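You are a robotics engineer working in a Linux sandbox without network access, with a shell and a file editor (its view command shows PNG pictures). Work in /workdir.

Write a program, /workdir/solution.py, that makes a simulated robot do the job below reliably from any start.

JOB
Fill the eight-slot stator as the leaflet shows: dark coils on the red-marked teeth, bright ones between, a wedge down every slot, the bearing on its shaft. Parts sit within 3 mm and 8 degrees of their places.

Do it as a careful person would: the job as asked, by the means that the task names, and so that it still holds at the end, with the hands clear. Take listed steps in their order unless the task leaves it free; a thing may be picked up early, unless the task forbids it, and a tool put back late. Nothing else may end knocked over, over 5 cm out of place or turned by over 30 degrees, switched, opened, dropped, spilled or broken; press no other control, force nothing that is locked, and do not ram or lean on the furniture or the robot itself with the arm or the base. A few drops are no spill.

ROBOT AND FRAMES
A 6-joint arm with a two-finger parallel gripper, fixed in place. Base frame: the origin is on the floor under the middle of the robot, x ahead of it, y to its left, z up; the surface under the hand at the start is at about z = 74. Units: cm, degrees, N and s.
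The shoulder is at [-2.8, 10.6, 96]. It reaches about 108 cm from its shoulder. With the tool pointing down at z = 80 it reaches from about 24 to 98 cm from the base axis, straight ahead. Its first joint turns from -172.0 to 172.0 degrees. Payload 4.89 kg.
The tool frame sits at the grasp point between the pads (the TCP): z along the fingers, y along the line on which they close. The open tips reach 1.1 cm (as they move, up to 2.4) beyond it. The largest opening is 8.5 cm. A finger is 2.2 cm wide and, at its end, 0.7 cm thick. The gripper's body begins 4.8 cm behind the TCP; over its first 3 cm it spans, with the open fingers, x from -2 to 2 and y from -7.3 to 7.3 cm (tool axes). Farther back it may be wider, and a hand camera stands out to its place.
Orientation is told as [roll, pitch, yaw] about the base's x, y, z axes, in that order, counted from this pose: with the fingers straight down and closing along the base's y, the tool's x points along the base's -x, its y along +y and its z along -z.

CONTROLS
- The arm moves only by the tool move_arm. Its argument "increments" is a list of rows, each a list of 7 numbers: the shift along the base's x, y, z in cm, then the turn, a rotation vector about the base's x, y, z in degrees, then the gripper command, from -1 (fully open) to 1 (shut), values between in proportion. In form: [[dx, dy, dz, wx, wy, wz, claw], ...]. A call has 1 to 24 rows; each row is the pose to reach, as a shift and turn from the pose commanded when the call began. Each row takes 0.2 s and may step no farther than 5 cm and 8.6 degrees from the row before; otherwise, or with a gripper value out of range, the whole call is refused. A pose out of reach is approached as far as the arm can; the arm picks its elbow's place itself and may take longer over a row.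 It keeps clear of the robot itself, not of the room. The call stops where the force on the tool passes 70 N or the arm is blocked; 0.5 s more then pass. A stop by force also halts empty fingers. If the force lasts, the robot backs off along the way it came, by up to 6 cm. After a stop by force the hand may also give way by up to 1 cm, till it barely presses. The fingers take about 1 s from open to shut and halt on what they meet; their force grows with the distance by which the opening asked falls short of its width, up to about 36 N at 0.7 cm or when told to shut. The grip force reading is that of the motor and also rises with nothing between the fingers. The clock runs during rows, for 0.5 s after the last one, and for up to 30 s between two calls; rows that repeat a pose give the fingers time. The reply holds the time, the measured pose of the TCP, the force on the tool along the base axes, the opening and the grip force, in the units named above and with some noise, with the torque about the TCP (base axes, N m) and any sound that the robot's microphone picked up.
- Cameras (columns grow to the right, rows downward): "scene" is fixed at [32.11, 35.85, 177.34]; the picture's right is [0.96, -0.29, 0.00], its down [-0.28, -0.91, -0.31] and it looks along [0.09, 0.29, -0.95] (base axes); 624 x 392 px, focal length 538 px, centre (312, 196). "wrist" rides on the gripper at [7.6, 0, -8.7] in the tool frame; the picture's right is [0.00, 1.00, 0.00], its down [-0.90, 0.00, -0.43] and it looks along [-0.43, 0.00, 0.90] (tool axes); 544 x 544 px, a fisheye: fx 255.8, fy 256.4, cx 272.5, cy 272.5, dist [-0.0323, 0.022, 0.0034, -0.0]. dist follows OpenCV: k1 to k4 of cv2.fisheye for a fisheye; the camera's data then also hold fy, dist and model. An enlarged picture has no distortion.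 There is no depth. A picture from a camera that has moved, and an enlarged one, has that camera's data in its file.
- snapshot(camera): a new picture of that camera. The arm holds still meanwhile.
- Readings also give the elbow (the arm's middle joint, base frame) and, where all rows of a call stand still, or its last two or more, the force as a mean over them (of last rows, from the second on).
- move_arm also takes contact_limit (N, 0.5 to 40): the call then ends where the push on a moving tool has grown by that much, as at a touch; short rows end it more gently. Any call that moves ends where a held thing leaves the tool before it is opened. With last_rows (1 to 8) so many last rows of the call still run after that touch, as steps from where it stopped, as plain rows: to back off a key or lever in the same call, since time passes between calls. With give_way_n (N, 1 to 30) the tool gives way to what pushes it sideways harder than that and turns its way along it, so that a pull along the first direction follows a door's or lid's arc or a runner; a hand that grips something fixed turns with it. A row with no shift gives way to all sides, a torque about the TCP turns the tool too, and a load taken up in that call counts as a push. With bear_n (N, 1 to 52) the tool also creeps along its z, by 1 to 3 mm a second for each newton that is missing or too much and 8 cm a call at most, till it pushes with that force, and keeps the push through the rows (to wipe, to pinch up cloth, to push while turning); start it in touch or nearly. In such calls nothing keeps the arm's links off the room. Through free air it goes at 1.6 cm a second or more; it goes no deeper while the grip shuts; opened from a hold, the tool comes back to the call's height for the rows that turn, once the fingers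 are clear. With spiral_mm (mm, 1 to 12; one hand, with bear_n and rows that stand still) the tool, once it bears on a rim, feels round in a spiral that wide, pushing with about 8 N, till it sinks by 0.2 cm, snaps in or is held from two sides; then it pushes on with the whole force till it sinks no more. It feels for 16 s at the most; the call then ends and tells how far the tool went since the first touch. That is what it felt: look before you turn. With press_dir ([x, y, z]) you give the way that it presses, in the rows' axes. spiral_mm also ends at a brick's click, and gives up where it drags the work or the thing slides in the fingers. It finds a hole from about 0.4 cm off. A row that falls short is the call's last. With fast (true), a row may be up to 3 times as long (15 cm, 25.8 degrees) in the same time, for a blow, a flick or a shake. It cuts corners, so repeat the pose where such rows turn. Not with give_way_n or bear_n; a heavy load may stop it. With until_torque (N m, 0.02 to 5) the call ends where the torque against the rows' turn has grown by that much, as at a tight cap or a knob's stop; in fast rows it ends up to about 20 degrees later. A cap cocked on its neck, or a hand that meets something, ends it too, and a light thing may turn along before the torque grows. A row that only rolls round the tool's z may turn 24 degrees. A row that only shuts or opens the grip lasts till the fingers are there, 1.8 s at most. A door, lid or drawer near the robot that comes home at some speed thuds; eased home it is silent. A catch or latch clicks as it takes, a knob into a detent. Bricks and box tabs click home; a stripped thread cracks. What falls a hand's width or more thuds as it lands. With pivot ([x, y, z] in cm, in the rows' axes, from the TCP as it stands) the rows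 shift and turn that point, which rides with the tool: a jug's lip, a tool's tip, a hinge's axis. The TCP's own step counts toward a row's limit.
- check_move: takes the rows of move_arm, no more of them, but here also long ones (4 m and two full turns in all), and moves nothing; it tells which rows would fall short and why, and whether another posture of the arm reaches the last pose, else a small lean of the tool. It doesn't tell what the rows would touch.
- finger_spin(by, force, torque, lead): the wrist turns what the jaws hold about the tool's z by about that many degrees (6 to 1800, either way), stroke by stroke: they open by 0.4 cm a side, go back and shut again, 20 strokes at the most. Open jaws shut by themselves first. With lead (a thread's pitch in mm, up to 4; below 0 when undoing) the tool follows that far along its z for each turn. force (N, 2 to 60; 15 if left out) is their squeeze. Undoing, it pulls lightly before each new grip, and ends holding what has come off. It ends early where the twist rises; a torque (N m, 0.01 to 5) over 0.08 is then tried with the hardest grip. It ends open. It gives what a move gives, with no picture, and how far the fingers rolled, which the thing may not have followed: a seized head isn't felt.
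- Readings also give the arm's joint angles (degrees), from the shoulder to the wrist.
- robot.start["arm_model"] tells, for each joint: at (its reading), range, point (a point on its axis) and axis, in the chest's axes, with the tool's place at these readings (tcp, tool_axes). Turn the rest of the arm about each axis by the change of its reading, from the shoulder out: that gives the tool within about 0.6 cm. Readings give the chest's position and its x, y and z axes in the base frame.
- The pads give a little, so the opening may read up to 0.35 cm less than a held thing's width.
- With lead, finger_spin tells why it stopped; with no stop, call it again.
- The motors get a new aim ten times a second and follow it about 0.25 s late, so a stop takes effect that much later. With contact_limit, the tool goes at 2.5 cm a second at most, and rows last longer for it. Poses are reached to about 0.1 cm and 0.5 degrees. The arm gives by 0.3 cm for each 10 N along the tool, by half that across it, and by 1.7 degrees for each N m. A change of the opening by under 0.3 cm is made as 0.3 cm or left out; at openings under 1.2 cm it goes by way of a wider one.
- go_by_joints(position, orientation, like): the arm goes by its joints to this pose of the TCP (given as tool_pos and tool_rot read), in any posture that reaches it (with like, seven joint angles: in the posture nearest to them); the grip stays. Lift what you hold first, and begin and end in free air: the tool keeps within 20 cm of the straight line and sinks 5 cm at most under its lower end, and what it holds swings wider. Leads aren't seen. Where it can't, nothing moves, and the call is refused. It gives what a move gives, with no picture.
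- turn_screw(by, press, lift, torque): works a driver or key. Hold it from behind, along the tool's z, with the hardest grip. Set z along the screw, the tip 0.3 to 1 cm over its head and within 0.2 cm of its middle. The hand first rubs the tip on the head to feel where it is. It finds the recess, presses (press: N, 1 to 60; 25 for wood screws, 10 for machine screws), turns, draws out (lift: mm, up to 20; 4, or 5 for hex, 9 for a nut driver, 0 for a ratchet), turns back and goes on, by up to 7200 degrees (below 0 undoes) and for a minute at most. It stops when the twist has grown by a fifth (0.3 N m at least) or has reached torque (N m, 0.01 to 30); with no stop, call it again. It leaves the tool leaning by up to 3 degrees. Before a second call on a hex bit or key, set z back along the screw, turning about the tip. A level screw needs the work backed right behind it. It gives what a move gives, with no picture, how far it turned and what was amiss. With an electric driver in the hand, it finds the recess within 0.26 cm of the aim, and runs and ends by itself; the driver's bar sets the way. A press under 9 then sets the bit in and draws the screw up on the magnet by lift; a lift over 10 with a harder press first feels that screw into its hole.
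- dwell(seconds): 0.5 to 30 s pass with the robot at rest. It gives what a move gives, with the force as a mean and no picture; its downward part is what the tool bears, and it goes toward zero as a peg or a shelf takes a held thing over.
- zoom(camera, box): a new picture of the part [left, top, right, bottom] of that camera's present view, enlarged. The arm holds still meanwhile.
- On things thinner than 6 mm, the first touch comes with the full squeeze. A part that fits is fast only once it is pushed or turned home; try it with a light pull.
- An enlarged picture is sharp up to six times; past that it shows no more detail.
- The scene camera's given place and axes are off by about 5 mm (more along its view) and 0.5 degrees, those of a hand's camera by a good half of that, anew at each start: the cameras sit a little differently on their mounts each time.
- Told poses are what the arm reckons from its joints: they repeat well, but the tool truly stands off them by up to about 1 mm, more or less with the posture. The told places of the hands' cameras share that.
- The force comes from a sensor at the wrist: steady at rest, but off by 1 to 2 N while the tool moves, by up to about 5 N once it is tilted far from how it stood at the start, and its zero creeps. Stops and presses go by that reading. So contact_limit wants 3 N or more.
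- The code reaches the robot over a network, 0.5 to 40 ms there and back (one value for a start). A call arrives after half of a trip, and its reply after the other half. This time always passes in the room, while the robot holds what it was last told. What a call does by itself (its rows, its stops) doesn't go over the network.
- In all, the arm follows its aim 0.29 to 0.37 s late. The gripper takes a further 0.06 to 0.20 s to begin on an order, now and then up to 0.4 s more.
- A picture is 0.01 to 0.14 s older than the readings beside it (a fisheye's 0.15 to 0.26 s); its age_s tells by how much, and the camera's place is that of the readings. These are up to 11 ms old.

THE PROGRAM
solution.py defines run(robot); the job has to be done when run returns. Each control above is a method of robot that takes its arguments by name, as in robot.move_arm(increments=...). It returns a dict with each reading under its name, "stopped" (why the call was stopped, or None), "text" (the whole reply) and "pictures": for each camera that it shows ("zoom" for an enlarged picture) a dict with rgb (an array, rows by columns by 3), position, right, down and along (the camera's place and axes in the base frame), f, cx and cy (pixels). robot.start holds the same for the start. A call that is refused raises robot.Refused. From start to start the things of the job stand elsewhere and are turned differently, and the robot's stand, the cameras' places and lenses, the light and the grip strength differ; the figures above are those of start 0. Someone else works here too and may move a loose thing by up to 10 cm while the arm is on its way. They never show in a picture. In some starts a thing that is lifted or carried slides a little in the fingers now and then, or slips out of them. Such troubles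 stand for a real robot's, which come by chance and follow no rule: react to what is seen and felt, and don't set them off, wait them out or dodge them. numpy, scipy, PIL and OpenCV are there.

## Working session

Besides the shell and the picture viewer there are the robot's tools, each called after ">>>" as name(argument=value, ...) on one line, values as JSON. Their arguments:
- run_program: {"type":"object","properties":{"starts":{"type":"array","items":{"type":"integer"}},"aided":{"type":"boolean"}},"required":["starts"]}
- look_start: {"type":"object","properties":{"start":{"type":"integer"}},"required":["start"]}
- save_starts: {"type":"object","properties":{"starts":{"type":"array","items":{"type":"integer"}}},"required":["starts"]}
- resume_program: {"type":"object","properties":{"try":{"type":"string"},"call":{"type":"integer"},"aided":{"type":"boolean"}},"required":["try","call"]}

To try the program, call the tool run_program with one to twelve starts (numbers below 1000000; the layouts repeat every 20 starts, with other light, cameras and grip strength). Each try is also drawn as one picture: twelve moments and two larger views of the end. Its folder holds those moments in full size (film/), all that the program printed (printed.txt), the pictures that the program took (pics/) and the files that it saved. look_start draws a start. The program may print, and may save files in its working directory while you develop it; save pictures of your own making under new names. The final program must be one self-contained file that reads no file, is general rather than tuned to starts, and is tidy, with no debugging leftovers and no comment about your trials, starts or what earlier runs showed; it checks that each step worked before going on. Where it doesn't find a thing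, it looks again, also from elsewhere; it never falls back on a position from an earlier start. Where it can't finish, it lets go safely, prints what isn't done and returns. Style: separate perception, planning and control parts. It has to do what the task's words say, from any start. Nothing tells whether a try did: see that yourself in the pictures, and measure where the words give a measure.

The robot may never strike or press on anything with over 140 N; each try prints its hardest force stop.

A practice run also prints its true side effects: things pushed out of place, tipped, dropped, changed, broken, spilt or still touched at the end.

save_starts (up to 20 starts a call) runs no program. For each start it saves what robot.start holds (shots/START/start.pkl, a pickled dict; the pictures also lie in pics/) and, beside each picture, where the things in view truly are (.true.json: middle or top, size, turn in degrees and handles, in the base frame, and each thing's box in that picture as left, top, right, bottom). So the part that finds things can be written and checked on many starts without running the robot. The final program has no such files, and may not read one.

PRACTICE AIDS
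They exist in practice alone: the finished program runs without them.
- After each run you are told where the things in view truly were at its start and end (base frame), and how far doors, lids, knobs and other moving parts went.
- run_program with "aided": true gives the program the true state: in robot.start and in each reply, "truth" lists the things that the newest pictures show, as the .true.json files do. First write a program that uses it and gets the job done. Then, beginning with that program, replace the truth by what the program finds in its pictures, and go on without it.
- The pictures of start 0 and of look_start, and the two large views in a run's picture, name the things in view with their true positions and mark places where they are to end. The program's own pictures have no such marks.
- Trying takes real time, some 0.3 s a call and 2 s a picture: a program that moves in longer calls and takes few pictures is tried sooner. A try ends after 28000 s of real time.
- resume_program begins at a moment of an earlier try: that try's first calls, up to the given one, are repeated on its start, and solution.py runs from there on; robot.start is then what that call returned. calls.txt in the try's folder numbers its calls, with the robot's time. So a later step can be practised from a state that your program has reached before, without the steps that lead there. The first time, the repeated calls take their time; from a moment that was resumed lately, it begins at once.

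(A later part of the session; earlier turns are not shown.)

```bash
cd /workdir; ls; wc -l src/*; cat src/a_head.py src/b_shapes.py
```

```text
an1.py
an2.py
an3.py
an4.py
bak
build.sh
core.py
dbg.py
devlib.py
ed.py
geo.py
hook.py
hook_drop.py
kit.py
lg.py
main.py
mont.py
pics
rep.py
rep2.py
replay.py
runs
shots
solution.py
src
start0
survey.py
t1.py
t10.py
t11.py
t12.py
t13.py
t14.py
t15.py
t16.py
t17.py
t18.py
t19.py
t2.py
t20.py
t3.py
t4.py
t5.py
t6.py
t7.py
t8.py
t9.py
x_ready.npy
x_stator.npy
  134 src/a_head.py
  173 src/b_shapes.py
  221 src/c_vision.py
  286 src/d_finding.py
  491 src/e_planning.py
  102 src/f_control.py
  526 src/g_job.py
   56 src/z_dev.py
 1989 total
"""Fills the eight-slot stator: dark coils, bright coils, wedges, then the bearing.

Lengths are in cm, angles in degrees, forces in N. Poses are 4x4 matrices in the base frame.
The hand's frame has its origin at the TCP, y along the closing line and z from the finger
tips towards the wrist; the hand camera stands on its -x side.
"""
import functools
import itertools
from collections import namedtuple

import cv2
import numpy as np
from scipy.ndimage import map_coordinates
from scipy.optimize import least_squares
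from scipy.spatial.transform import Rotation

# ======================================================================================
# Dimensions of the kit and of the hand
# ======================================================================================

TABLE_Z = 74.0
STATOR_HEIGHT = 9.3         # top of the teeth over the table
TRAY_FLOOR = 1.2            # foot of a part in its tray over the table
TRAY_TOP = 2.2
LEAFLET_HEIGHT = 28.0
LEAFLET_LEAN = 13.0

# The bench stands in a corner. Seen from the robot, the walls are this far from the stator.
BACK_WALL = 38.0
RIGHT_WALL = 55.0
WINDOW_SILL = 5.0           # juts out from the right wall, on the robot's side
KIT_HALF_WIDTH = 40.0       # beyond that, clutter may lie on the bench

HUB_RADIUS = 3.4
LINER_END = 5.24
LINER_HALF_WIDTH = 0.82
TOOTH_TIP = 6.28
TOOTH_HEIGHT = 2.1
GROOVE_RADIUS = 5.43
SHAFT_TOP = 5.2
SHAFT_SHOULDER = 1.2

COIL_HALF = np.array([0.79, 1.315, 2.16])   # along the window's axis, across it, upright
COIL_WINDOW = np.array([0.86, 1.165])
WEDGE_HALF = np.array([1.9, 0.145, 1.6])    # width, thickness, height
WEDGE_HEAD = 1.1
WEDGE_BODY_HALF_WIDTH = 1.69
WEDGE_CHAMFER = 0.3
BEARING_HALF = np.array([1.75, 1.75, 0.55])

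MAX_GAP = 8.5
PAD_HALF_WIDTH = 1.1
LINK_RADIUS = 7.5

UP = np.array([0.0, 0.0, 1.0])


# ======================================================================================
# Geometry
# ======================================================================================

def frame(x=0.0, y=0.0, z=0.0, roll=0.0, pitch=0.0, yaw=0.0):
    pose = np.eye(4)
    pose[:3, :3] = Rotation.from_euler('xyz', [roll, pitch, yaw], degrees=True).as_matrix()
    pose[:3, 3] = x, y, z
    return pose


def twist(step):
    """The pose for a shift and a rotation vector."""
    pose = np.eye(4)
    pose[:3, :3] = Rotation.from_rotvec(step[3:], degrees=True).as_matrix()
    pose[:3, 3] = step[:3]
    return pose


def untwist(pose):
    return np.r_[pose[:3, 3], Rotation.from_matrix(pose[:3, :3]).as_rotvec(degrees=True)]


def inverse(pose):
    return np.linalg.inv(pose)


def apply(pose, points):
    return np.asarray(points, float) @ pose[:3, :3].T + pose[:3, 3]


def place(pose):
    return pose[:3, 3]


def shifted(pose, by):
    """The pose moved along the base's axes."""
    return frame(*by) @ pose


def blend(start, end, share):
    """The pose that share of the straight, shortest way from one pose to another."""
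    return start @ twist(share * untwist(inverse(start) @ end))


def separation(a, b):
    """The distance and the angle between two poses."""
    step = untwist(inverse(a) @ b)
    return np.linalg.norm(step[:3]), np.linalg.norm(step[3:])


def between(start, end, step, turn):
    """Poses on the straight way to `end`, at most `step` cm and `turn` degrees apart."""
    distance, angle = separation(start, end)
    count = max(1, int(np.ceil(max(distance / step, angle / turn))))
    return [blend(start, end, (k + 1) / count) for k in range(count)]


def heading(vector):
    return np.degrees(np.arctan2(vector[1], vector[0]))


def wrap(angle):
    return (angle + 180.0) % 360.0 - 180.0


def unit(vectors):
    return vectors / (np.linalg.norm(vectors, axis=-1, keepdims=True) + 1e-12)


def tilt(pose):
    return np.degrees(np.arccos(np.clip(pose[2, 2], -1, 1)))


def level_distance(a, b):
    return np.linalg.norm((np.asarray(a) - b)[..., :2], axis=-1)


# ======================================================================================
# Perception: what the things look like
# ======================================================================================

# Each edge is looked for in a mix of log R, G and B that is higher on its inner side.
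COPPER, WHITE, RED, RED_TAPE, BAMBOO, SEAL, CREASE = range(7)
CHANNELS = np.array([[0.7, 0.0, -0.7], [0.0, 0.0, 0.7], [0.8, -0.8, 0.0], [1.2, -0.4, 0.0],
                     [-0.4, 1.8, -0.4], [-0.33, -0.33, -0.33], [0.7, 0.7, 0.7]], np.float32)

Edges = namedtuple('Edges', 'point tangent outward channel')


def select(edges, keep):
    return Edges(*(field[keep] for field in edges))


def join(parts):
    return Edges(*(np.concatenate(fields) for fields in zip(*parts)))


def along_outline(corners, spacing):
    """Evenly spaced points and tangents on a closed polygon."""
    sides = np.roll(corners, -1, axis=0) - corners
    lengths = np.linalg.norm(sides, axis=1)
    ends = np.cumsum(lengths)
    at = np.arange(spacing / 2, ends[-1], spacing)
    side = np.searchsorted(ends, at)
    share = 1 - (ends[side] - at) / lengths[side]
    return corners[side] + share[:, None] * sides[side], unit(sides[side])


class Shape:
    """A thing's edges: the outlines of its convex solids and the marks on its faces."""

    def __init__(self, spacing, inset=0.0):
        self.spacing, self.inset = spacing, inset
        self.solids = []
        self.marks = []
        self.facing = np.zeros((0, 4))

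    def add_solid(self, points, channel):
        self.solids.append((np.array(points, float), channel))

    def add_mark(self, points, tangents, outward, channel, normal, min_facing=0.25):
        """A mark shows where the cosine between its normal and the sight line is enough."""
        count = len(points)
        tangents, outward = (np.broadcast_to(v, (count, 3)) for v in (tangents, outward))
        self.marks.append(Edges(points, tangents, outward, np.full(count, channel)))
        self.facing = np.vstack([self.facing, np.tile([*normal, min_facing], (count, 1))])

    def add_line(self, start, end, outward, channel, normal, count=None, min_facing=0.25):
        start, end = np.array(start, float), np.array(end, float)
        count = count or max(2, round(np.linalg.norm(end - start) / self.spacing))
        points = start + np.outer((np.arange(count) + 0.5) / count, end - start)
        self.add_mark(points, unit(end - start), outward, channel, normal, min_facing)

    def add_circle(self, centre, radius, channel, inner_side=1, normal=UP):
        turn = np.linspace(0, 2 * np.pi, max(12, round(6.3 * radius / self.spacing)), False)
        radial = np.c_[np.cos(turn), np.sin(turn), 0 * turn]
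        self.add_mark(centre + radius * radial, np.cross(UP, radial), inner_side * radial,
                      channel, normal)

    def add_patch(self, pose, x0, x1, half_width, channel):
        """A rectangle that faces up."""
        def line(a, b, outward):
            a, b = np.array(a), np.array(b)
            ends = apply(pose, [a + 0.1 * (b - a), b - 0.1 * (b - a)])
            self.add_line(*ends, pose[:3, :3] @ outward, channel, UP)
        for x, side in ((x0, -1), (x1, 1)):
            line((x, -half_width, 0), (x, half_width, 0), (side, 0, 0))
            line((x0, side * half_width, 0), (x1, side * half_width, 0), (0, side, 0))

    def edges(self, eye):
        """The edges that show from a point given in the thing's frame."""
        found = []
        if self.marks:
            marks = join(self.marks)
            facing = (unit(eye - marks.point) * self.facing[:, :3]).sum(1)
            found.append(select(marks, facing > self.facing[:, 3]))
        sight = -unit(eye)
        right = unit(np.cross(sight, [0.31, 0.57, 0.76]))
        axes = np.array([right, np.cross(sight, right), sight])

        def flatten(points):
            seen = (points - eye) @ axes.T
            return (100 * seen[:, :2] / seen[:, 2:]).astype(np.float32)

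        hulls = [solid[cv2.convexHull(flatten(solid), returnPoints=False).ravel()]
                 for solid, _ in self.solids]
        for hull, (solid, channel) in zip(hulls, self.solids):
            points, tangents = along_outline(hull, self.spacing)
            outward = unit(np.cross(tangents, points - eye))
            outward *= np.sign((outward * (points - solid.mean(0))).sum(1))[:, None]
            keep = np.ones(len(points), bool)
            for other in (flatten(h) for h in hulls if h is not hull):
                keep &= [cv2.pointPolygonTest(other, tuple(p.tolist()), False) < 0
                         for p in flatten(points + 0.03 * outward)]
            found.append(select(Edges(points, tangents, outward,
                                      np.full(len(points), channel)), keep))
        return join(found)


def mirrored(points):
    """The points with all their mirror images in x and y."""
    return [np.multiply(p, (sx, sy, 1)) for p in points for sx in (-1, 1) for sy in (-1, 1)]


def stator_shape(liners=True, red_marks=True):
    """Origin on the axis, level with the top of the teeth; x along a red-marked tooth."""
    shape = Shape(0.3)
    for tooth in range(8):
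        pose = frame(yaw=45 * tooth)
        if liners:
            shape.add_patch(pose, HUB_RADIUS, LINER_END, LINER_HALF_WIDTH, WHITE)
        if red_marks and tooth % 2 == 0:
            shape.add_patch(pose, 5.902, 6.215, 0.606, RED)
            shape.add_circle(apply(pose, (2.744, 0, 0)), 0.476, RED)
    return shape


def coil_shape(tape):
    """Origin in the middle of the window, x along the window's axis."""
    shape = Shape(0.15, inset=0.2)
    half, corner, fillet = COIL_HALF, 0.68, 0.27
    quarter = np.radians(np.linspace(0, 90, 7))
    body = []
    for a, b, side in itertools.product(quarter, quarter, (-1, 1)):
        radius = corner - fillet + fillet * np.cos(b)
        body.append((half[0] - fillet + fillet * np.sin(b), half[1] - corner + radius * np.cos(a),
                     side * (half[2] - corner + radius * np.sin(a))))
    shape.add_solid(mirrored(body), COPPER)
    face, top = half[0] + 0.01, half[2] + 0.04
    wide, high = COIL_WINDOW
    for end, side in itertools.product((-1, 1), repeat=2):
        shape.add_line((-0.45, 0.2 * side, top * end), (0.45, 0.2 * side, top * end),
                       (0, side, 0), tape, (0, 0, end))
        shape.add_line(*[(face * side, y, half[2] * end) for y in (-0.16, 0.16)],
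                       (side, 0, 0), tape, (0.6 * -side, 0, 0.8 * end), 5, 0.75)
        shape.add_line((face * side, -0.16, high * end), (face * side, 0.16, high * end),
                       (0, 0, -end), tape, (side, 0, 0), 5)
        for edge in (-1, 1):
            ends = [(face * side, 0.235 * edge, z * end) for z in (1.3, 1.75)]
            shape.add_line(*ends, (0, edge, 0), tape, (side, 0, 0))
            # The window is bounded by the near or the far rim of each wall.
            ends = [(0.67 * side * edge, wide * end, z) for z in (-0.8, 0.8)]
            shape.add_line(*ends, (0, -end, 0), COPPER, (0.93 * side, 0.37 * end * edge, 0),
                           min_facing=0.9)
    return shape


def wedge_shape():
    """Origin in the middle of the wedge, y across its thickness, the broad head up."""
    shape = Shape(0.1, inset=0.14)
    width, thick, top = WEDGE_HALF
    body, shoulder = WEDGE_BODY_HALF_WIDTH, top - WEDGE_HEAD
    shape.add_solid(mirrored([(width, thick, top), (width, thick, shoulder)]), BAMBOO)
    shape.add_solid(mirrored([(body, thick, shoulder), (body, thick, WEDGE_CHAMFER - top),
                              (body - WEDGE_CHAMFER, thick, -top)]), BAMBOO)
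    for side in (-1, 1):
        shape.add_line((width * side, -0.09, top), (width * side, 0.09, top), (side, 0, 0),
                       CREASE, (side, 0, 0), 3)
    return shape


def bearing_shape():
    """Origin in the middle of the bearing; its mark is the dark seal between the steel rings."""
    shape = Shape(0.2, inset=0.2)
    top = BEARING_HALF[2] * UP
    shape.add_circle(top, 1.46, SEAL)
    shape.add_circle(top, 1.06, SEAL, inner_side=-1)
    return shape
```

```bash
cd /workdir; cat src/c_vision.py src/d_finding.py
```

```text
# ======================================================================================
# Perception: pictures, searching and fitting
# ======================================================================================

Fit = namedtuple('Fit', 'pose support')
Match = namedtuple('Match', 'edges pixel normal found')


class View:
    """A picture with the pose and lens of its camera (x right, y down, z along the sight)."""

    def __init__(self, rgb, pose, focal, centre, distortion=None):
        self.rgb, self.pose = rgb, pose
        self.focal, self.centre, self.distortion = np.array(focal), np.array(centre), distortion
        self.hand = None

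    @classmethod
    def of(cls, picture):
        pose = np.eye(4)
        axes = np.column_stack([picture[key] for key in ('right', 'down', 'along')])
        pose[:3, :3] = Rotation.from_matrix(axes).as_matrix()
        pose[:3, 3] = picture['position']
        return cls(picture['rgb'], pose, (picture['f'], picture.get('fy', picture['f'])),
                   (picture['cx'], picture['cy']),
                   picture['dist'] if picture.get('model') == 'fisheye' else None)

    def project(self, points, pose=None):
        pose = self.pose if pose is None else pose
        seen = (np.asarray(points, float) - place(pose)) @ pose[:3, :3]
        flat, depth = seen[..., :2], seen[..., 2:]
        if self.distortion is None:
            return self.centre + self.focal * flat / np.maximum(depth, 1e-3)
        angle = np.arctan2(np.linalg.norm(flat, axis=-1, keepdims=True), depth)
        bent = angle * (1 + sum(k * angle ** (2 * i + 2) for i, k in enumerate(self.distortion)))
        return self.centre + self.focal * bent * unit(flat)

    def shows(self, pixels, margin=0):
        size = np.array(self.rgb.shape[1::-1])
        return ((pixels >= margin) & (pixels <= size - 1 - margin)).all(-1)

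    def colours(self, pixels):
        rows_columns = [pixels[..., 1], pixels[..., 0]]
        return np.stack([map_coordinates(self.rgb[..., c], rows_columns, np.float32, 1, 'nearest')
                         for c in range(3)], -1)

    def plan(self, centre, half, scale):
        """The picture redrawn as seen straight down, at `scale` pixels a cm at centre's height."""
        middle = round(half * scale)
        steps = np.arange(-middle, middle + 1) / scale
        x, y = np.meshgrid(steps, -steps)
        pixels = self.project(np.dstack([x, y, 0 * x]) + centre).astype(np.float32)
        eye = place(self.pose)
        excess = self.focal[0] / np.linalg.norm(eye - centre) / scale
        source = cv2.GaussianBlur(self.rgb, (0, 0), 0.4 * excess) if excess > 1.5 else self.rgb
        rgb = cv2.remap(source, pixels, None, cv2.INTER_LINEAR)
        offset = (eye - centre)[:2] * (scale, -scale)
        return View(rgb, frame(*eye, roll=180), [scale * (eye[2] - centre[2])] * 2, middle + offset)

    def ground(self, pixels, z):
        """The points at height z that the pixels of an undistorted picture show."""
        flat = (np.asarray(pixels) - self.centre) / self.focal
        rays = np.concatenate([flat, np.ones_like(flat[..., :1])], -1) @ self.pose[:3, :3].T
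        return place(self.pose) + rays * (z - self.pose[2, 3]) / rays[..., 2:]


def log_colour(rgb):
    return np.log(rgb.astype(np.float32) + 10)


def visible_edges(view, shape, pose, floor):
    """A thing's edges above the height `floor`, with their pixels and outward normals."""
    edges = shape.edges(apply(inverse(pose), place(view.pose)))
    edges = select(edges, apply(pose, edges.point)[:, 2] > floor)
    pixel, ahead, out = (view.project(apply(pose, edges.point + 0.01 * step))
                         for step in (0, edges.tangent, edges.outward))
    normal = unit((ahead - pixel)[:, ::-1] * (1, -1))
    normal *= np.sign((normal * (out - pixel)).sum(1))[:, None]
    return edges, pixel, normal


def direction_weights(normal):
    """Weights that keep one long straight edge from outvoting the short ones across it."""
    alike = (normal @ normal.T) ** 8
    weights = alike.sum(1) ** -0.7
    return weights / max(weights.sum(), 1e-9)


def match_edges(view, shape, pose, reach, floor):
    """Looks for each edge within `reach` cm across its expected place."""
    edges, pixel, normal = visible_edges(view, shape, pose, floor)
    scale = view.focal[0] / np.linalg.norm(place(pose) - place(view.pose))
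    span = max(reach * scale, 2.0) + 2.5
    inside = view.shows(pixel, span)
    edges, pixel, normal = select(edges, inside), pixel[inside], normal[inside]
    steps = np.arange(-round(2 * span), round(2 * span) + 1) / 2
    line = pixel[:, None] + steps[:, None] * normal[:, None]
    sideways = normal[:, None, ::-1] * (1, -1)
    profile = sum(view.colours(line + k * sideways) for k in (-1.5, 0, 1.5)) / 3
    level = np.einsum('nsc,nc->ns', log_colour(profile), CHANNELS[edges.channel])
    drop = level[:, :-6] - level[:, 6:]
    drop = np.where(edges.channel[:, None] == CREASE, np.abs(drop), drop)
    steps, rows = steps[3:-3], np.arange(len(pixel))
    peak = (drop * (1 - 0.4 * (steps / span) ** 2)).argmax(1)
    found = (drop[rows, peak] > 0.1) & (peak > 0) & (peak < len(steps) - 1)
    change = np.linalg.norm(profile[:, 2:-4] - profile[:, 4:-2], axis=2)
    change *= np.abs(steps - steps[peak, None]) <= 2
    change = np.maximum(change - 0.5 * change.max(1, keepdims=True), 0)
    offset = (change @ steps) / (change.sum(1) + 1e-9)
    return Match(edges, pixel + offset[:, None] * normal, normal, found)


def misfit(view, match, pose, camera=None):
    """How many pixels each edge lies off the place where it was found."""
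    pixel = view.project(apply(pose, match.edges.point), camera)
    return ((pixel - match.pixel) * match.normal).sum(1)


def support(view, shape, pose, floor=-np.inf, tolerance=0.04):
    """The share of a thing's edges that the picture bears out."""
    match = match_edges(view, shape, pose, 1.5 * tolerance, floor)
    if len(match.found) < 12:
        return 0.0
    scale = view.focal[0] / np.linalg.norm(place(pose) - place(view.pose))
    close = np.abs(misfit(view, match, pose)) < max(tolerance * scale, 1.0)
    return float(direction_weights(match.normal) @ (match.found & close))


def tint(view, shape, pose, channel, floor=-np.inf):
    """The logarithms of red over green and of green over blue just inside some edges."""
    edges, _, _ = visible_edges(view, shape, pose, floor)
    edges = select(edges, edges.channel == channel)
    inside = view.project(apply(pose, edges.point - shape.inset * edges.outward))
    if not len(inside):
        return np.full(2, np.nan)
    return np.median(-np.diff(log_colour(view.colours(inside))), axis=0)


def fit(views, shape, guess, spread, floor=-np.inf, reaches=(0.3, 0.2, 0.12, 0.06, 0.04)):
    """Refines a pose; `spread` tells how far it may be off along and about its own axes."""
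    spread = np.array(spread, float)
    step = np.zeros(6)
    probes = np.diag([1e-3, 1e-3, 1e-3, 1e-2, 1e-2, 1e-2])
    for reach in reaches:
        matches = [match_edges(view, shape, guess @ twist(step), reach, floor) for view in views]
        if sum(match.found.sum() for match in matches) < 8:
            return Fit(guess, 0.0)
        shares = np.concatenate([direction_weights(m.normal) * m.found for m in matches])
        width = np.concatenate([
            np.full(len(m.found), max(0.6, 0.25 * reach * view.focal[0]
                                      / np.linalg.norm(place(guess) - place(view.pose))))
            for view, m in zip(views, matches)])

        def errors(at):
            pose = guess @ twist(at)
            return np.concatenate([misfit(v, m, pose) for v, m in zip(views, matches)])

        error = errors(step)
        slope = np.column_stack([(errors(step + p) - error) / p.max() for p in probes]) * spread
        scaled = start = step / spread
        for _ in range(6):
            left = error + slope @ (scaled - start)
            weighted = slope.T * (30 * shares / (width ** 2 + left ** 2))
            scaled = scaled - np.linalg.solve(weighted @ slope + np.eye(6), weighted @ left + scaled)
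        step = scaled * spread
    pose = guess @ twist(step)
    if len(views) == 1:
        return Fit(pose, support(views[0], shape, pose, floor))
    # The arm stands up to a millimetre off its told pose, so each view gets that much slack.
    slack = (0.04, 0.04, 0.04, 0.2, 0.2, 0.2)
    return Fit(pose, np.mean([fit([v], shape, pose, slack, floor, (0.1, 0.05))[1] for v in views]))


def edge_responses(rgb, channel):
    """For each of 16 directions, how clearly the channel falls that way near each pixel."""
    level = cv2.GaussianBlur(log_colour(rgb) @ CHANNELS[channel], (0, 0), 0.7)
    gx, gy = (cv2.Sobel(level, -1, dx, 1 - dx) / 8 for dx in (1, 0))
    known = cv2.erode(rgb.max(2), np.ones((5, 5), np.uint8)) > 0
    responses = []
    for turn in np.arange(16) * np.pi / 8:
        c, s = np.float32(np.cos(turn)), np.float32(np.sin(turn))
        fall = -(c * gx + s * gy) - 1.2 * np.abs(c * gy - s * gx)
        response = np.clip(fall / 0.08, 0, 1) * known
        responses.append(0.5 * response + 0.5 * cv2.dilate(response, np.ones((3, 3), np.uint8)))
    return responses


def spot(view, shape, attitudes, centre, half, scale, floor=-np.inf, least=0.4, apart=1.5):
    """Searches a level square for a thing in any of the attitudes; the best places come first."""
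    border = round(7 * scale)
    plan = view.plan(centre, half + 7, scale)
    size = plan.rgb.shape[0] - 2 * border
    tile = round(9 * scale) if shape.solids else size
    best = np.zeros((size, size), np.float32)
    which = np.zeros((size, size), int)
    responses = {}
    for top, left in itertools.product(range(0, size, tile), repeat=2):
        area = np.s_[top:top + tile, left:left + tile]
        rows, columns = best[area].shape
        if not plan.rgb[border:, border:][area].any():
            continue
        middle = np.array([left + columns / 2, top + rows / 2]) + border
        for index, attitude in enumerate(attitudes):
            pose = shifted(attitude, plan.ground(middle, centre[2]))
            edges, pixel, normal = visible_edges(plan, shape, pose, floor)
            corner = np.rint(np.clip(pixel - middle, -border, border)).astype(int) + border
            way = np.rint(np.arctan2(normal[:, 1], normal[:, 0]) * 8 / np.pi).astype(int) % 16
            score = np.zeros((rows, columns), np.float32)
            for (x, y), channel, k, weight in zip(corner + (left, top), edges.channel, way,
                                                  direction_weights(normal)):
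                if channel not in responses:
                    responses[channel] = edge_responses(plan.rgb, channel)
                score += np.float32(weight) * responses[channel][k][y:y + rows, x:x + columns]
            which[area][score > best[area]] = index
            np.maximum(best[area], score, out=best[area])
    window = np.ones((2 * round(apart * scale) + 1,) * 2, np.uint8)
    peaks = np.argwhere((best >= cv2.dilate(best, window)) & (best > least))
    found = [Fit(shifted(attitudes[which[y, x]], plan.ground((x + border, y + border), centre[2])),
                 float(best[y, x])) for y, x in peaks]
    return sorted(found, key=lambda f: -f.support)



# ======================================================================================
# Perception: the stator and the parts
# ======================================================================================

# A stance is a way to lie: the direction in the part that points up, the turn after which it
# looks the same, and how far it may be tilted from that. `alike` are the part's symmetries.
Stance = namedtuple('Stance', 'up period play')
Kind = namedtuple('Kind', 'name shape half tints rests leans alike')
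Part = namedtuple('Part', 'kind pose support')


def leaning_stances(wanted, count=80):
    """Stances spread evenly over the wanted upward directions."""
    z = 1 - (2 * np.arange(count) + 1) / count
    around = np.arange(count) * np.pi * (3 - np.sqrt(5))
    ups = np.c_[np.sqrt(1 - z * z) * np.cos(around), np.sqrt(1 - z * z) * np.sin(around), z]
    return [Stance(up, 360, 12.0) for up in ups if wanted(*up)]


def coil_kind(name, tape, tints):
    return Kind(name, coil_shape(tape), COIL_HALF, tints,
                [Stance(up, 180, 0.3) for up in np.eye(3)[[2, 0, 1]]],
                leaning_stances(lambda x, y, z: x > -0.1 and z > -0.1),
                [frame(roll=roll, yaw=yaw) for roll in (0, 180) for yaw in (0, 180)])


# Tints: for a kind of edge, the ranges of log(red / green) and log(green / blue) inside it.
DARK_COIL = coil_kind('dark coil', RED_TAPE,
                      {COPPER: ((0.45, 1.6), (-0.1, 1.0)), RED_TAPE: ((0.65, 2.0), (-0.4, 0.6))})
BRIGHT_COIL = coil_kind('bright coil', WHITE,
                        {COPPER: ((0.25, 0.85), (0.3, 1.3)), WHITE: ((-0.2, 0.4), (-0.2, 0.5))})
WEDGE = Kind('wedge', wedge_shape(), WEDGE_HALF, {BAMBOO: ((-0.1, 0.35), (0.15, 0.8))},
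             [Stance(UP, 180, 0.3), Stance((0, 1, 0), 360, 0.3)],
             leaning_stances(lambda x, y, z: y > -0.1), [frame(yaw=0), frame(yaw=180)])
BEARING = Kind('bearing', bearing_shape(), BEARING_HALF, {SEAL: ((-0.3, 0.3), (-0.3, 0.3))},
               [Stance(UP, 1, 4.0)], [Stance((0, side, 1), 360, 12.0) for side in (0.35, 0.8, 1.7)],
               [frame(yaw=yaw) for yaw in range(0, 360, 45)])
KINDS = (DARK_COIL, BRIGHT_COIL, WEDGE, BEARING)
STATOR = stator_shape()
LINERS = stator_shape(red_marks=False)
RED_MARKS = stator_shape(liners=False)


def best_of(fits):
    return max(fits, key=lambda found: found.support, default=None)


def spot_stator(views):
    """The stator's rough pose from wide pictures, or None."""
    attitudes = [frame(yaw=yaw) for yaw in range(0, 45, 5)]
    centre = np.array([50.0, 30.0, TABLE_Z + STATOR_HEIGHT])
    return best_of(found for view in views
                   for found in spot(view, LINERS, attitudes, centre, 65, 4, least=0.5, apart=8))


def fit_stator(view, near):
    """The stator's pose in one close picture, with x along a red tooth, or None."""
    attitudes = [frame(yaw=yaw) for yaw in range(0, 90, 3)]
    rough = best_of(spot(view, STATOR, attitudes, near, 3.5, 8, least=0.3))
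    if rough is None:
        return None
    found = best_of(fit([view], STATOR, rough.pose @ frame(yaw=yaw), (1, 1, 1, 2, 2, 3),
                        reaches=(0.5, 0.3, 0.2, 0.1, 0.05)) for yaw in (0, 45))
    return found if found.support > 0.5 else None


def refit_stator(view, last, within):
    """The stator's pose from its red marks, at most `within` cm from the last one, or None."""
    attitudes = [frame(yaw=heading(last[:, 0]) + turn) for turn in range(-42, 45, 3)]
    rough = best_of(spot(view, RED_MARKS, attitudes, place(last), within, 8, least=0.3))
    found = rough and fit([view], RED_MARKS, rough.pose, (0.5, 0.5, 1e-3, 1e-3, 1e-3, 3.0))
    note('refit', off=found and inverse(last) @ found.pose, s=found and found.support)
    return found.pose if found and found.support > 0.35 else None


def follow_stator(view, last):
    """The stator's pose, close to the last one, from those marks that show past the hand."""
    return fit([view], STATOR, last, (0.2, 0.2, 1e-3, 1e-3, 1e-3, 1.5),
               reaches=(0.25, 0.15, 0.08, 0.05))


def calibrate(views, fits):
    """The stator's pose and the camera's offset on its mount that agree with all the views."""
    matches = [match_edges(view, STATOR, found.pose, 0.06, -np.inf)
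               for view, found in zip(views, fits)]

    def errors(values):
        stator, offset = fits[0].pose @ twist(values[:6]), twist(values[6:])
        slant = np.degrees(stator[2, :2]) / 0.05
        misfits = []
        for view, found, match in zip(views, fits, matches):
            quarters = round(heading((inverse(stator) @ found.pose)[:, 0]) / 90)
            pose = stator @ frame(yaw=90 * quarters)
            misfits.append(misfit(view, match, pose, view.pose @ offset)[match.found])
        return np.concatenate([*misfits, slant, values[6:]])

    values = least_squares(errors, np.zeros(12)).x
    solved = least_squares(errors, values, loss='soft_l1', f_scale=0.7)
    stator = fits[0].pose @ twist(solved.x[:6])
    level = frame(*place(stator), yaw=heading(stator[:, 0]))
    return level, twist(solved.x[6:]), float(np.median(np.abs(solved.fun)))


def find_leaflet(view, middle):
    """The foot of the leaflet near a point on the table: its frame, x away, and half its width."""
    scale = 2
    plan = view.plan(middle, 36, scale)
    red, _, blue = np.moveaxis(log_colour(plan.rgb), 2, 0)
    points = plan.ground(np.dstack(np.meshgrid(*map(np.arange, blue.shape))), middle[2]) - middle
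    usual = np.median(blue[np.linalg.norm(points, axis=2) < 17])
    pale = (blue > usual + 0.5) & (red - blue < 0.33) & (np.linalg.norm(points, axis=2) > 11)
    pale = cv2.morphologyEx(pale.astype(np.uint8), cv2.MORPH_CLOSE, np.ones((3, 3), np.uint8))
    count, labels, stats, _ = cv2.connectedComponentsWithStats(pale)
    areas = stats[1:, cv2.CC_STAT_AREA] / scale ** 2
    if count < 2 or areas.max() < 40:
        return None
    points = points[labels == 1 + areas.argmax()]
    foot = max((frame(yaw=yaw) for yaw in range(0, 360, 2)),
               key=lambda turn: (points @ turn[:3, 0]).min())
    away, along, _ = (points @ foot[:3, :3]).T
    return (shifted(foot, middle) @ frame(away.min(), (along.max() + along.min()) / 2),
            np.ptp(along) / 2 + 2)


def attitude_of(stance):
    attitude = np.eye(4)
    attitude[:3, :3] = Rotation.align_vectors([UP], [stance.up])[0].as_matrix()
    return attitude


def half_height(kind, pose):
    up = np.abs(pose[2, :3])
    if kind is BEARING:
        up = np.array([np.hypot(*up[:2]), 0.0, up[2]])
    return up @ kind.half


def foot_of(part):
    return place(part.pose) - half_height(part.kind, part.pose) * UP


def pocket_top(foot, height):
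    """Up to where a part of that half height may be hidden in a tray."""
    return foot[2] + TRAY_TOP - TRAY_FLOOR if height > 1.5 else -np.inf


def find_parts(views, kind, stances, foot, half, scale, least):
    """The parts resting near `foot` on which two views agree; the surest come first."""
    parts, shape = [], kind.shape
    for stance in stances:
        attitude = attitude_of(stance)
        height = half_height(kind, attitude)
        floor = pocket_top(foot, height)
        spread = np.r_[0.5, 0.5, 0.5, np.maximum(8 * np.abs(attitude[2, :3]), stance.play)]
        attitudes = [frame(yaw=yaw) @ attitude for yaw in range(0, stance.period, 10)]
        hints = spot(views[0], shape, attitudes, foot + height * UP, half, scale, floor)
        for hint in hints[:max(1, round(0.6 * half))]:
            if half > 5:
                hint = best_of(spot(views[0], shape, attitudes, place(hint.pose), 0.8, 16, floor, 0))
            sight = place(views[0].pose) - place(hint.pose)
            guess = max((shifted(hint.pose, sight / sight[2] * rise)
                         for rise in np.arange(-1.6, 1.9, 0.2)),
                        key=lambda pose: support(views[1], shape, pose, floor, 0.12))
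            found = fit(views, shape, guess, spread, floor)
            if found.support >= least and tints_suit(views[0], kind, found.pose, floor):
                parts.append(Part(kind, *found))
    return distinct(parts)


def tints_suit(view, kind, pose, floor=-np.inf):
    return all(low <= value <= high for channel, ranges in kind.tints.items()
               for value, (low, high) in zip(tint(view, kind.shape, pose, channel, floor), ranges))


def apart(thing, others, distance=2.0):
    return all(np.linalg.norm(place(thing.pose) - place(other.pose)) > distance for other in others)


def distinct(parts):
    """The parts without those that are only weaker readings of another."""
    kept = []
    for part in sorted(parts, key=lambda p: -p.support):
        if apart(part, kept):
            kept.append(part)
    return kept


def measure_part(views, hint):
    """The part near a hint from two close views, resting plainly, askew or leaning, or None."""
    def better(best, other, margin):
        return other if other and (best is None or other.support > best.support + margin) else best

    kind, foot = hint.kind, foot_of(hint)
    best = best_of(find_parts(views, kind, kind.rests, foot, 2.0, 16, 0.4))
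    if best:
        floor = pocket_top(foot_of(best), half_height(kind, best.pose))
        askew = fit(views, kind.shape, best.pose, (0.4, 0.4, 0.4, 6.0, 6.0, 6.0), floor)
        best = better(best, Part(kind, *askew), 0.06)
    if best is None or best.support < 0.75:
        best = better(best, best_of(find_parts(views, kind, kind.leans, foot, 2.0, 12, 0.5)), 0.08)
    return best


def measure_hold(view, kind, hold):
    """How a part sits in the fingers, and whether it has slid or swung between them."""
    def refine(guess, slide, swing):
        axes = np.abs(guess[:3, :3].T)
        spread = np.r_[axes @ (slide, 0.05, slide), axes @ (0.5, swing, 0.5)]
        return fit([view], kind.shape, view.hand @ guess, spread, reaches=(0.2, 0.12, 0.06, 0.04))

    sight = unit(place(hold) - place(inverse(view.hand) @ view.pose))
    across = np.cross(sight, (0, 1, 0))
    unmoved = shifted(hold, -place(hold))
    trials = [frame(*(place(hold) + side * across + depth * sight), pitch=swing) @ unmoved
              for side in np.arange(-1.4, 1.5, 0.2) for depth in (-0.4, 0.3, 1.0)
              for swing in range(-28, 29, 7)]
    trials.sort(key=lambda trial: -support(view, kind.shape, view.hand @ trial, tolerance=0.1))
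    kept = refine(hold, 0.06, 4.0 if kind is BEARING else 1.5)
    moved = best_of(refine(trial, 0.4, 6.0) for trial in trials[:4])
    slid = moved.support > max(kept.support + 0.12, 0.4)
    best = moved if slid else kept
    note('holdfit', kept=Fit(inverse(view.hand) @ kept.pose, kept.support), moved=Fit(inverse(view.hand) @ moved.pose, moved.support))
    return (inverse(view.hand) @ best.pose if best.support > 0.3 else hold), slid


def measure_seating(views, seat):
    """How far the part on a seat stands out from it, or None if no such part is there."""
    kind = seat.kind
    if kind is WEDGE:
        floor, spread, farthest, sag = 0.55, (0.25, 0.1, 0.3, 2.0, 2.0, 2.0), 2.2, 0.0
    elif kind is BEARING:
        floor, spread, farthest, sag = -1.0, (0.06, 0.06, 0.3, 1.0, 1.0, 3.0), 4.1, 0.0
    else:
        floor, spread, farthest, sag = 1.1, (0.3, 0.05, 0.05, 1.5, 1.5, 3.0), 2.1, 0.1
    floor += seat.pose[2, 3]
    best = best_of(fit(views, kind.shape, shifted(seat.pose, out * seat.way - sag * UP), spread, floor)
                   for out in np.arange(0, farthest, 0.4))
    note('seating', seat=seat.name, kind=kind.name, at=seat.pose, off=inverse(seat.pose) @ best.pose, s=best.support)
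    if best.support < 0.45 or not tints_suit(views[0], kind, best.pose, floor):
        return None
    corners = mirrored([kind.half * (1, 0.8, 1)]) if kind.half is COIL_HALF else [0 * UP]
    return (apply(best.pose, corners) @ seat.way).max() - (apply(seat.pose, corners) @ seat.way).max()


class Eyes:
    """Takes pictures and keeps the hand camera's calibration."""

    def __init__(self, robot, hand):
        self.robot, self.hand = robot, hand
        self.first = [View.of(picture) for picture in robot.start['pictures'].values()]
        self.lens = View.of(robot.start['pictures']['wrist'])
        self.mount = inverse(hand.pose) @ self.lens.pose
        self.offset, self.bias = np.eye(4), np.zeros(3)
        self.readings = []

    def own(self, picture):
        view = View.of(picture)
        self.readings.append((self.hand.pose, place(view.pose) - place(self.hand.pose)))
        told = shifted(view.pose, -self.bias)
        view.hand, view.pose = told @ inverse(self.mount), told @ self.offset
        return view

    def align(self):
        """Finds by how much the camera's told places stand off the hand's told poses."""
        terms = np.vstack([np.c_[hand[:3, :3], np.eye(3, 2)] for hand, _ in self.readings])
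        told = np.concatenate([camera for _, camera in self.readings])
        solved = np.linalg.lstsq(terms, told, rcond=None)[0]
        self.mount[:3, 3], self.bias[:2] = solved[:3], solved[3:]

    def wide(self):
        return self.own(self.robot.snapshot(camera='wrist')['pictures']['wrist'])

    def scene(self):
        return View.of(self.robot.snapshot(camera='scene')['pictures']['scene'])

    def close(self, point, radius):
        """An enlarged picture of the surroundings of a point."""
        camera = self.hand.pose @ self.mount @ self.offset
        middle = self.lens.project(point, camera)
        half = self.lens.focal[0] * np.arctan2(radius, np.linalg.norm(point - place(camera)))
        size = self.lens.rgb.shape[0]
        middle = np.clip(middle, half, size - half)
        box = [int(round(edge)) for edge in np.r_[middle - half, middle + half]]
        return self.own(self.robot.zoom(camera='wrist', box=box)['pictures']['zoom'])
```

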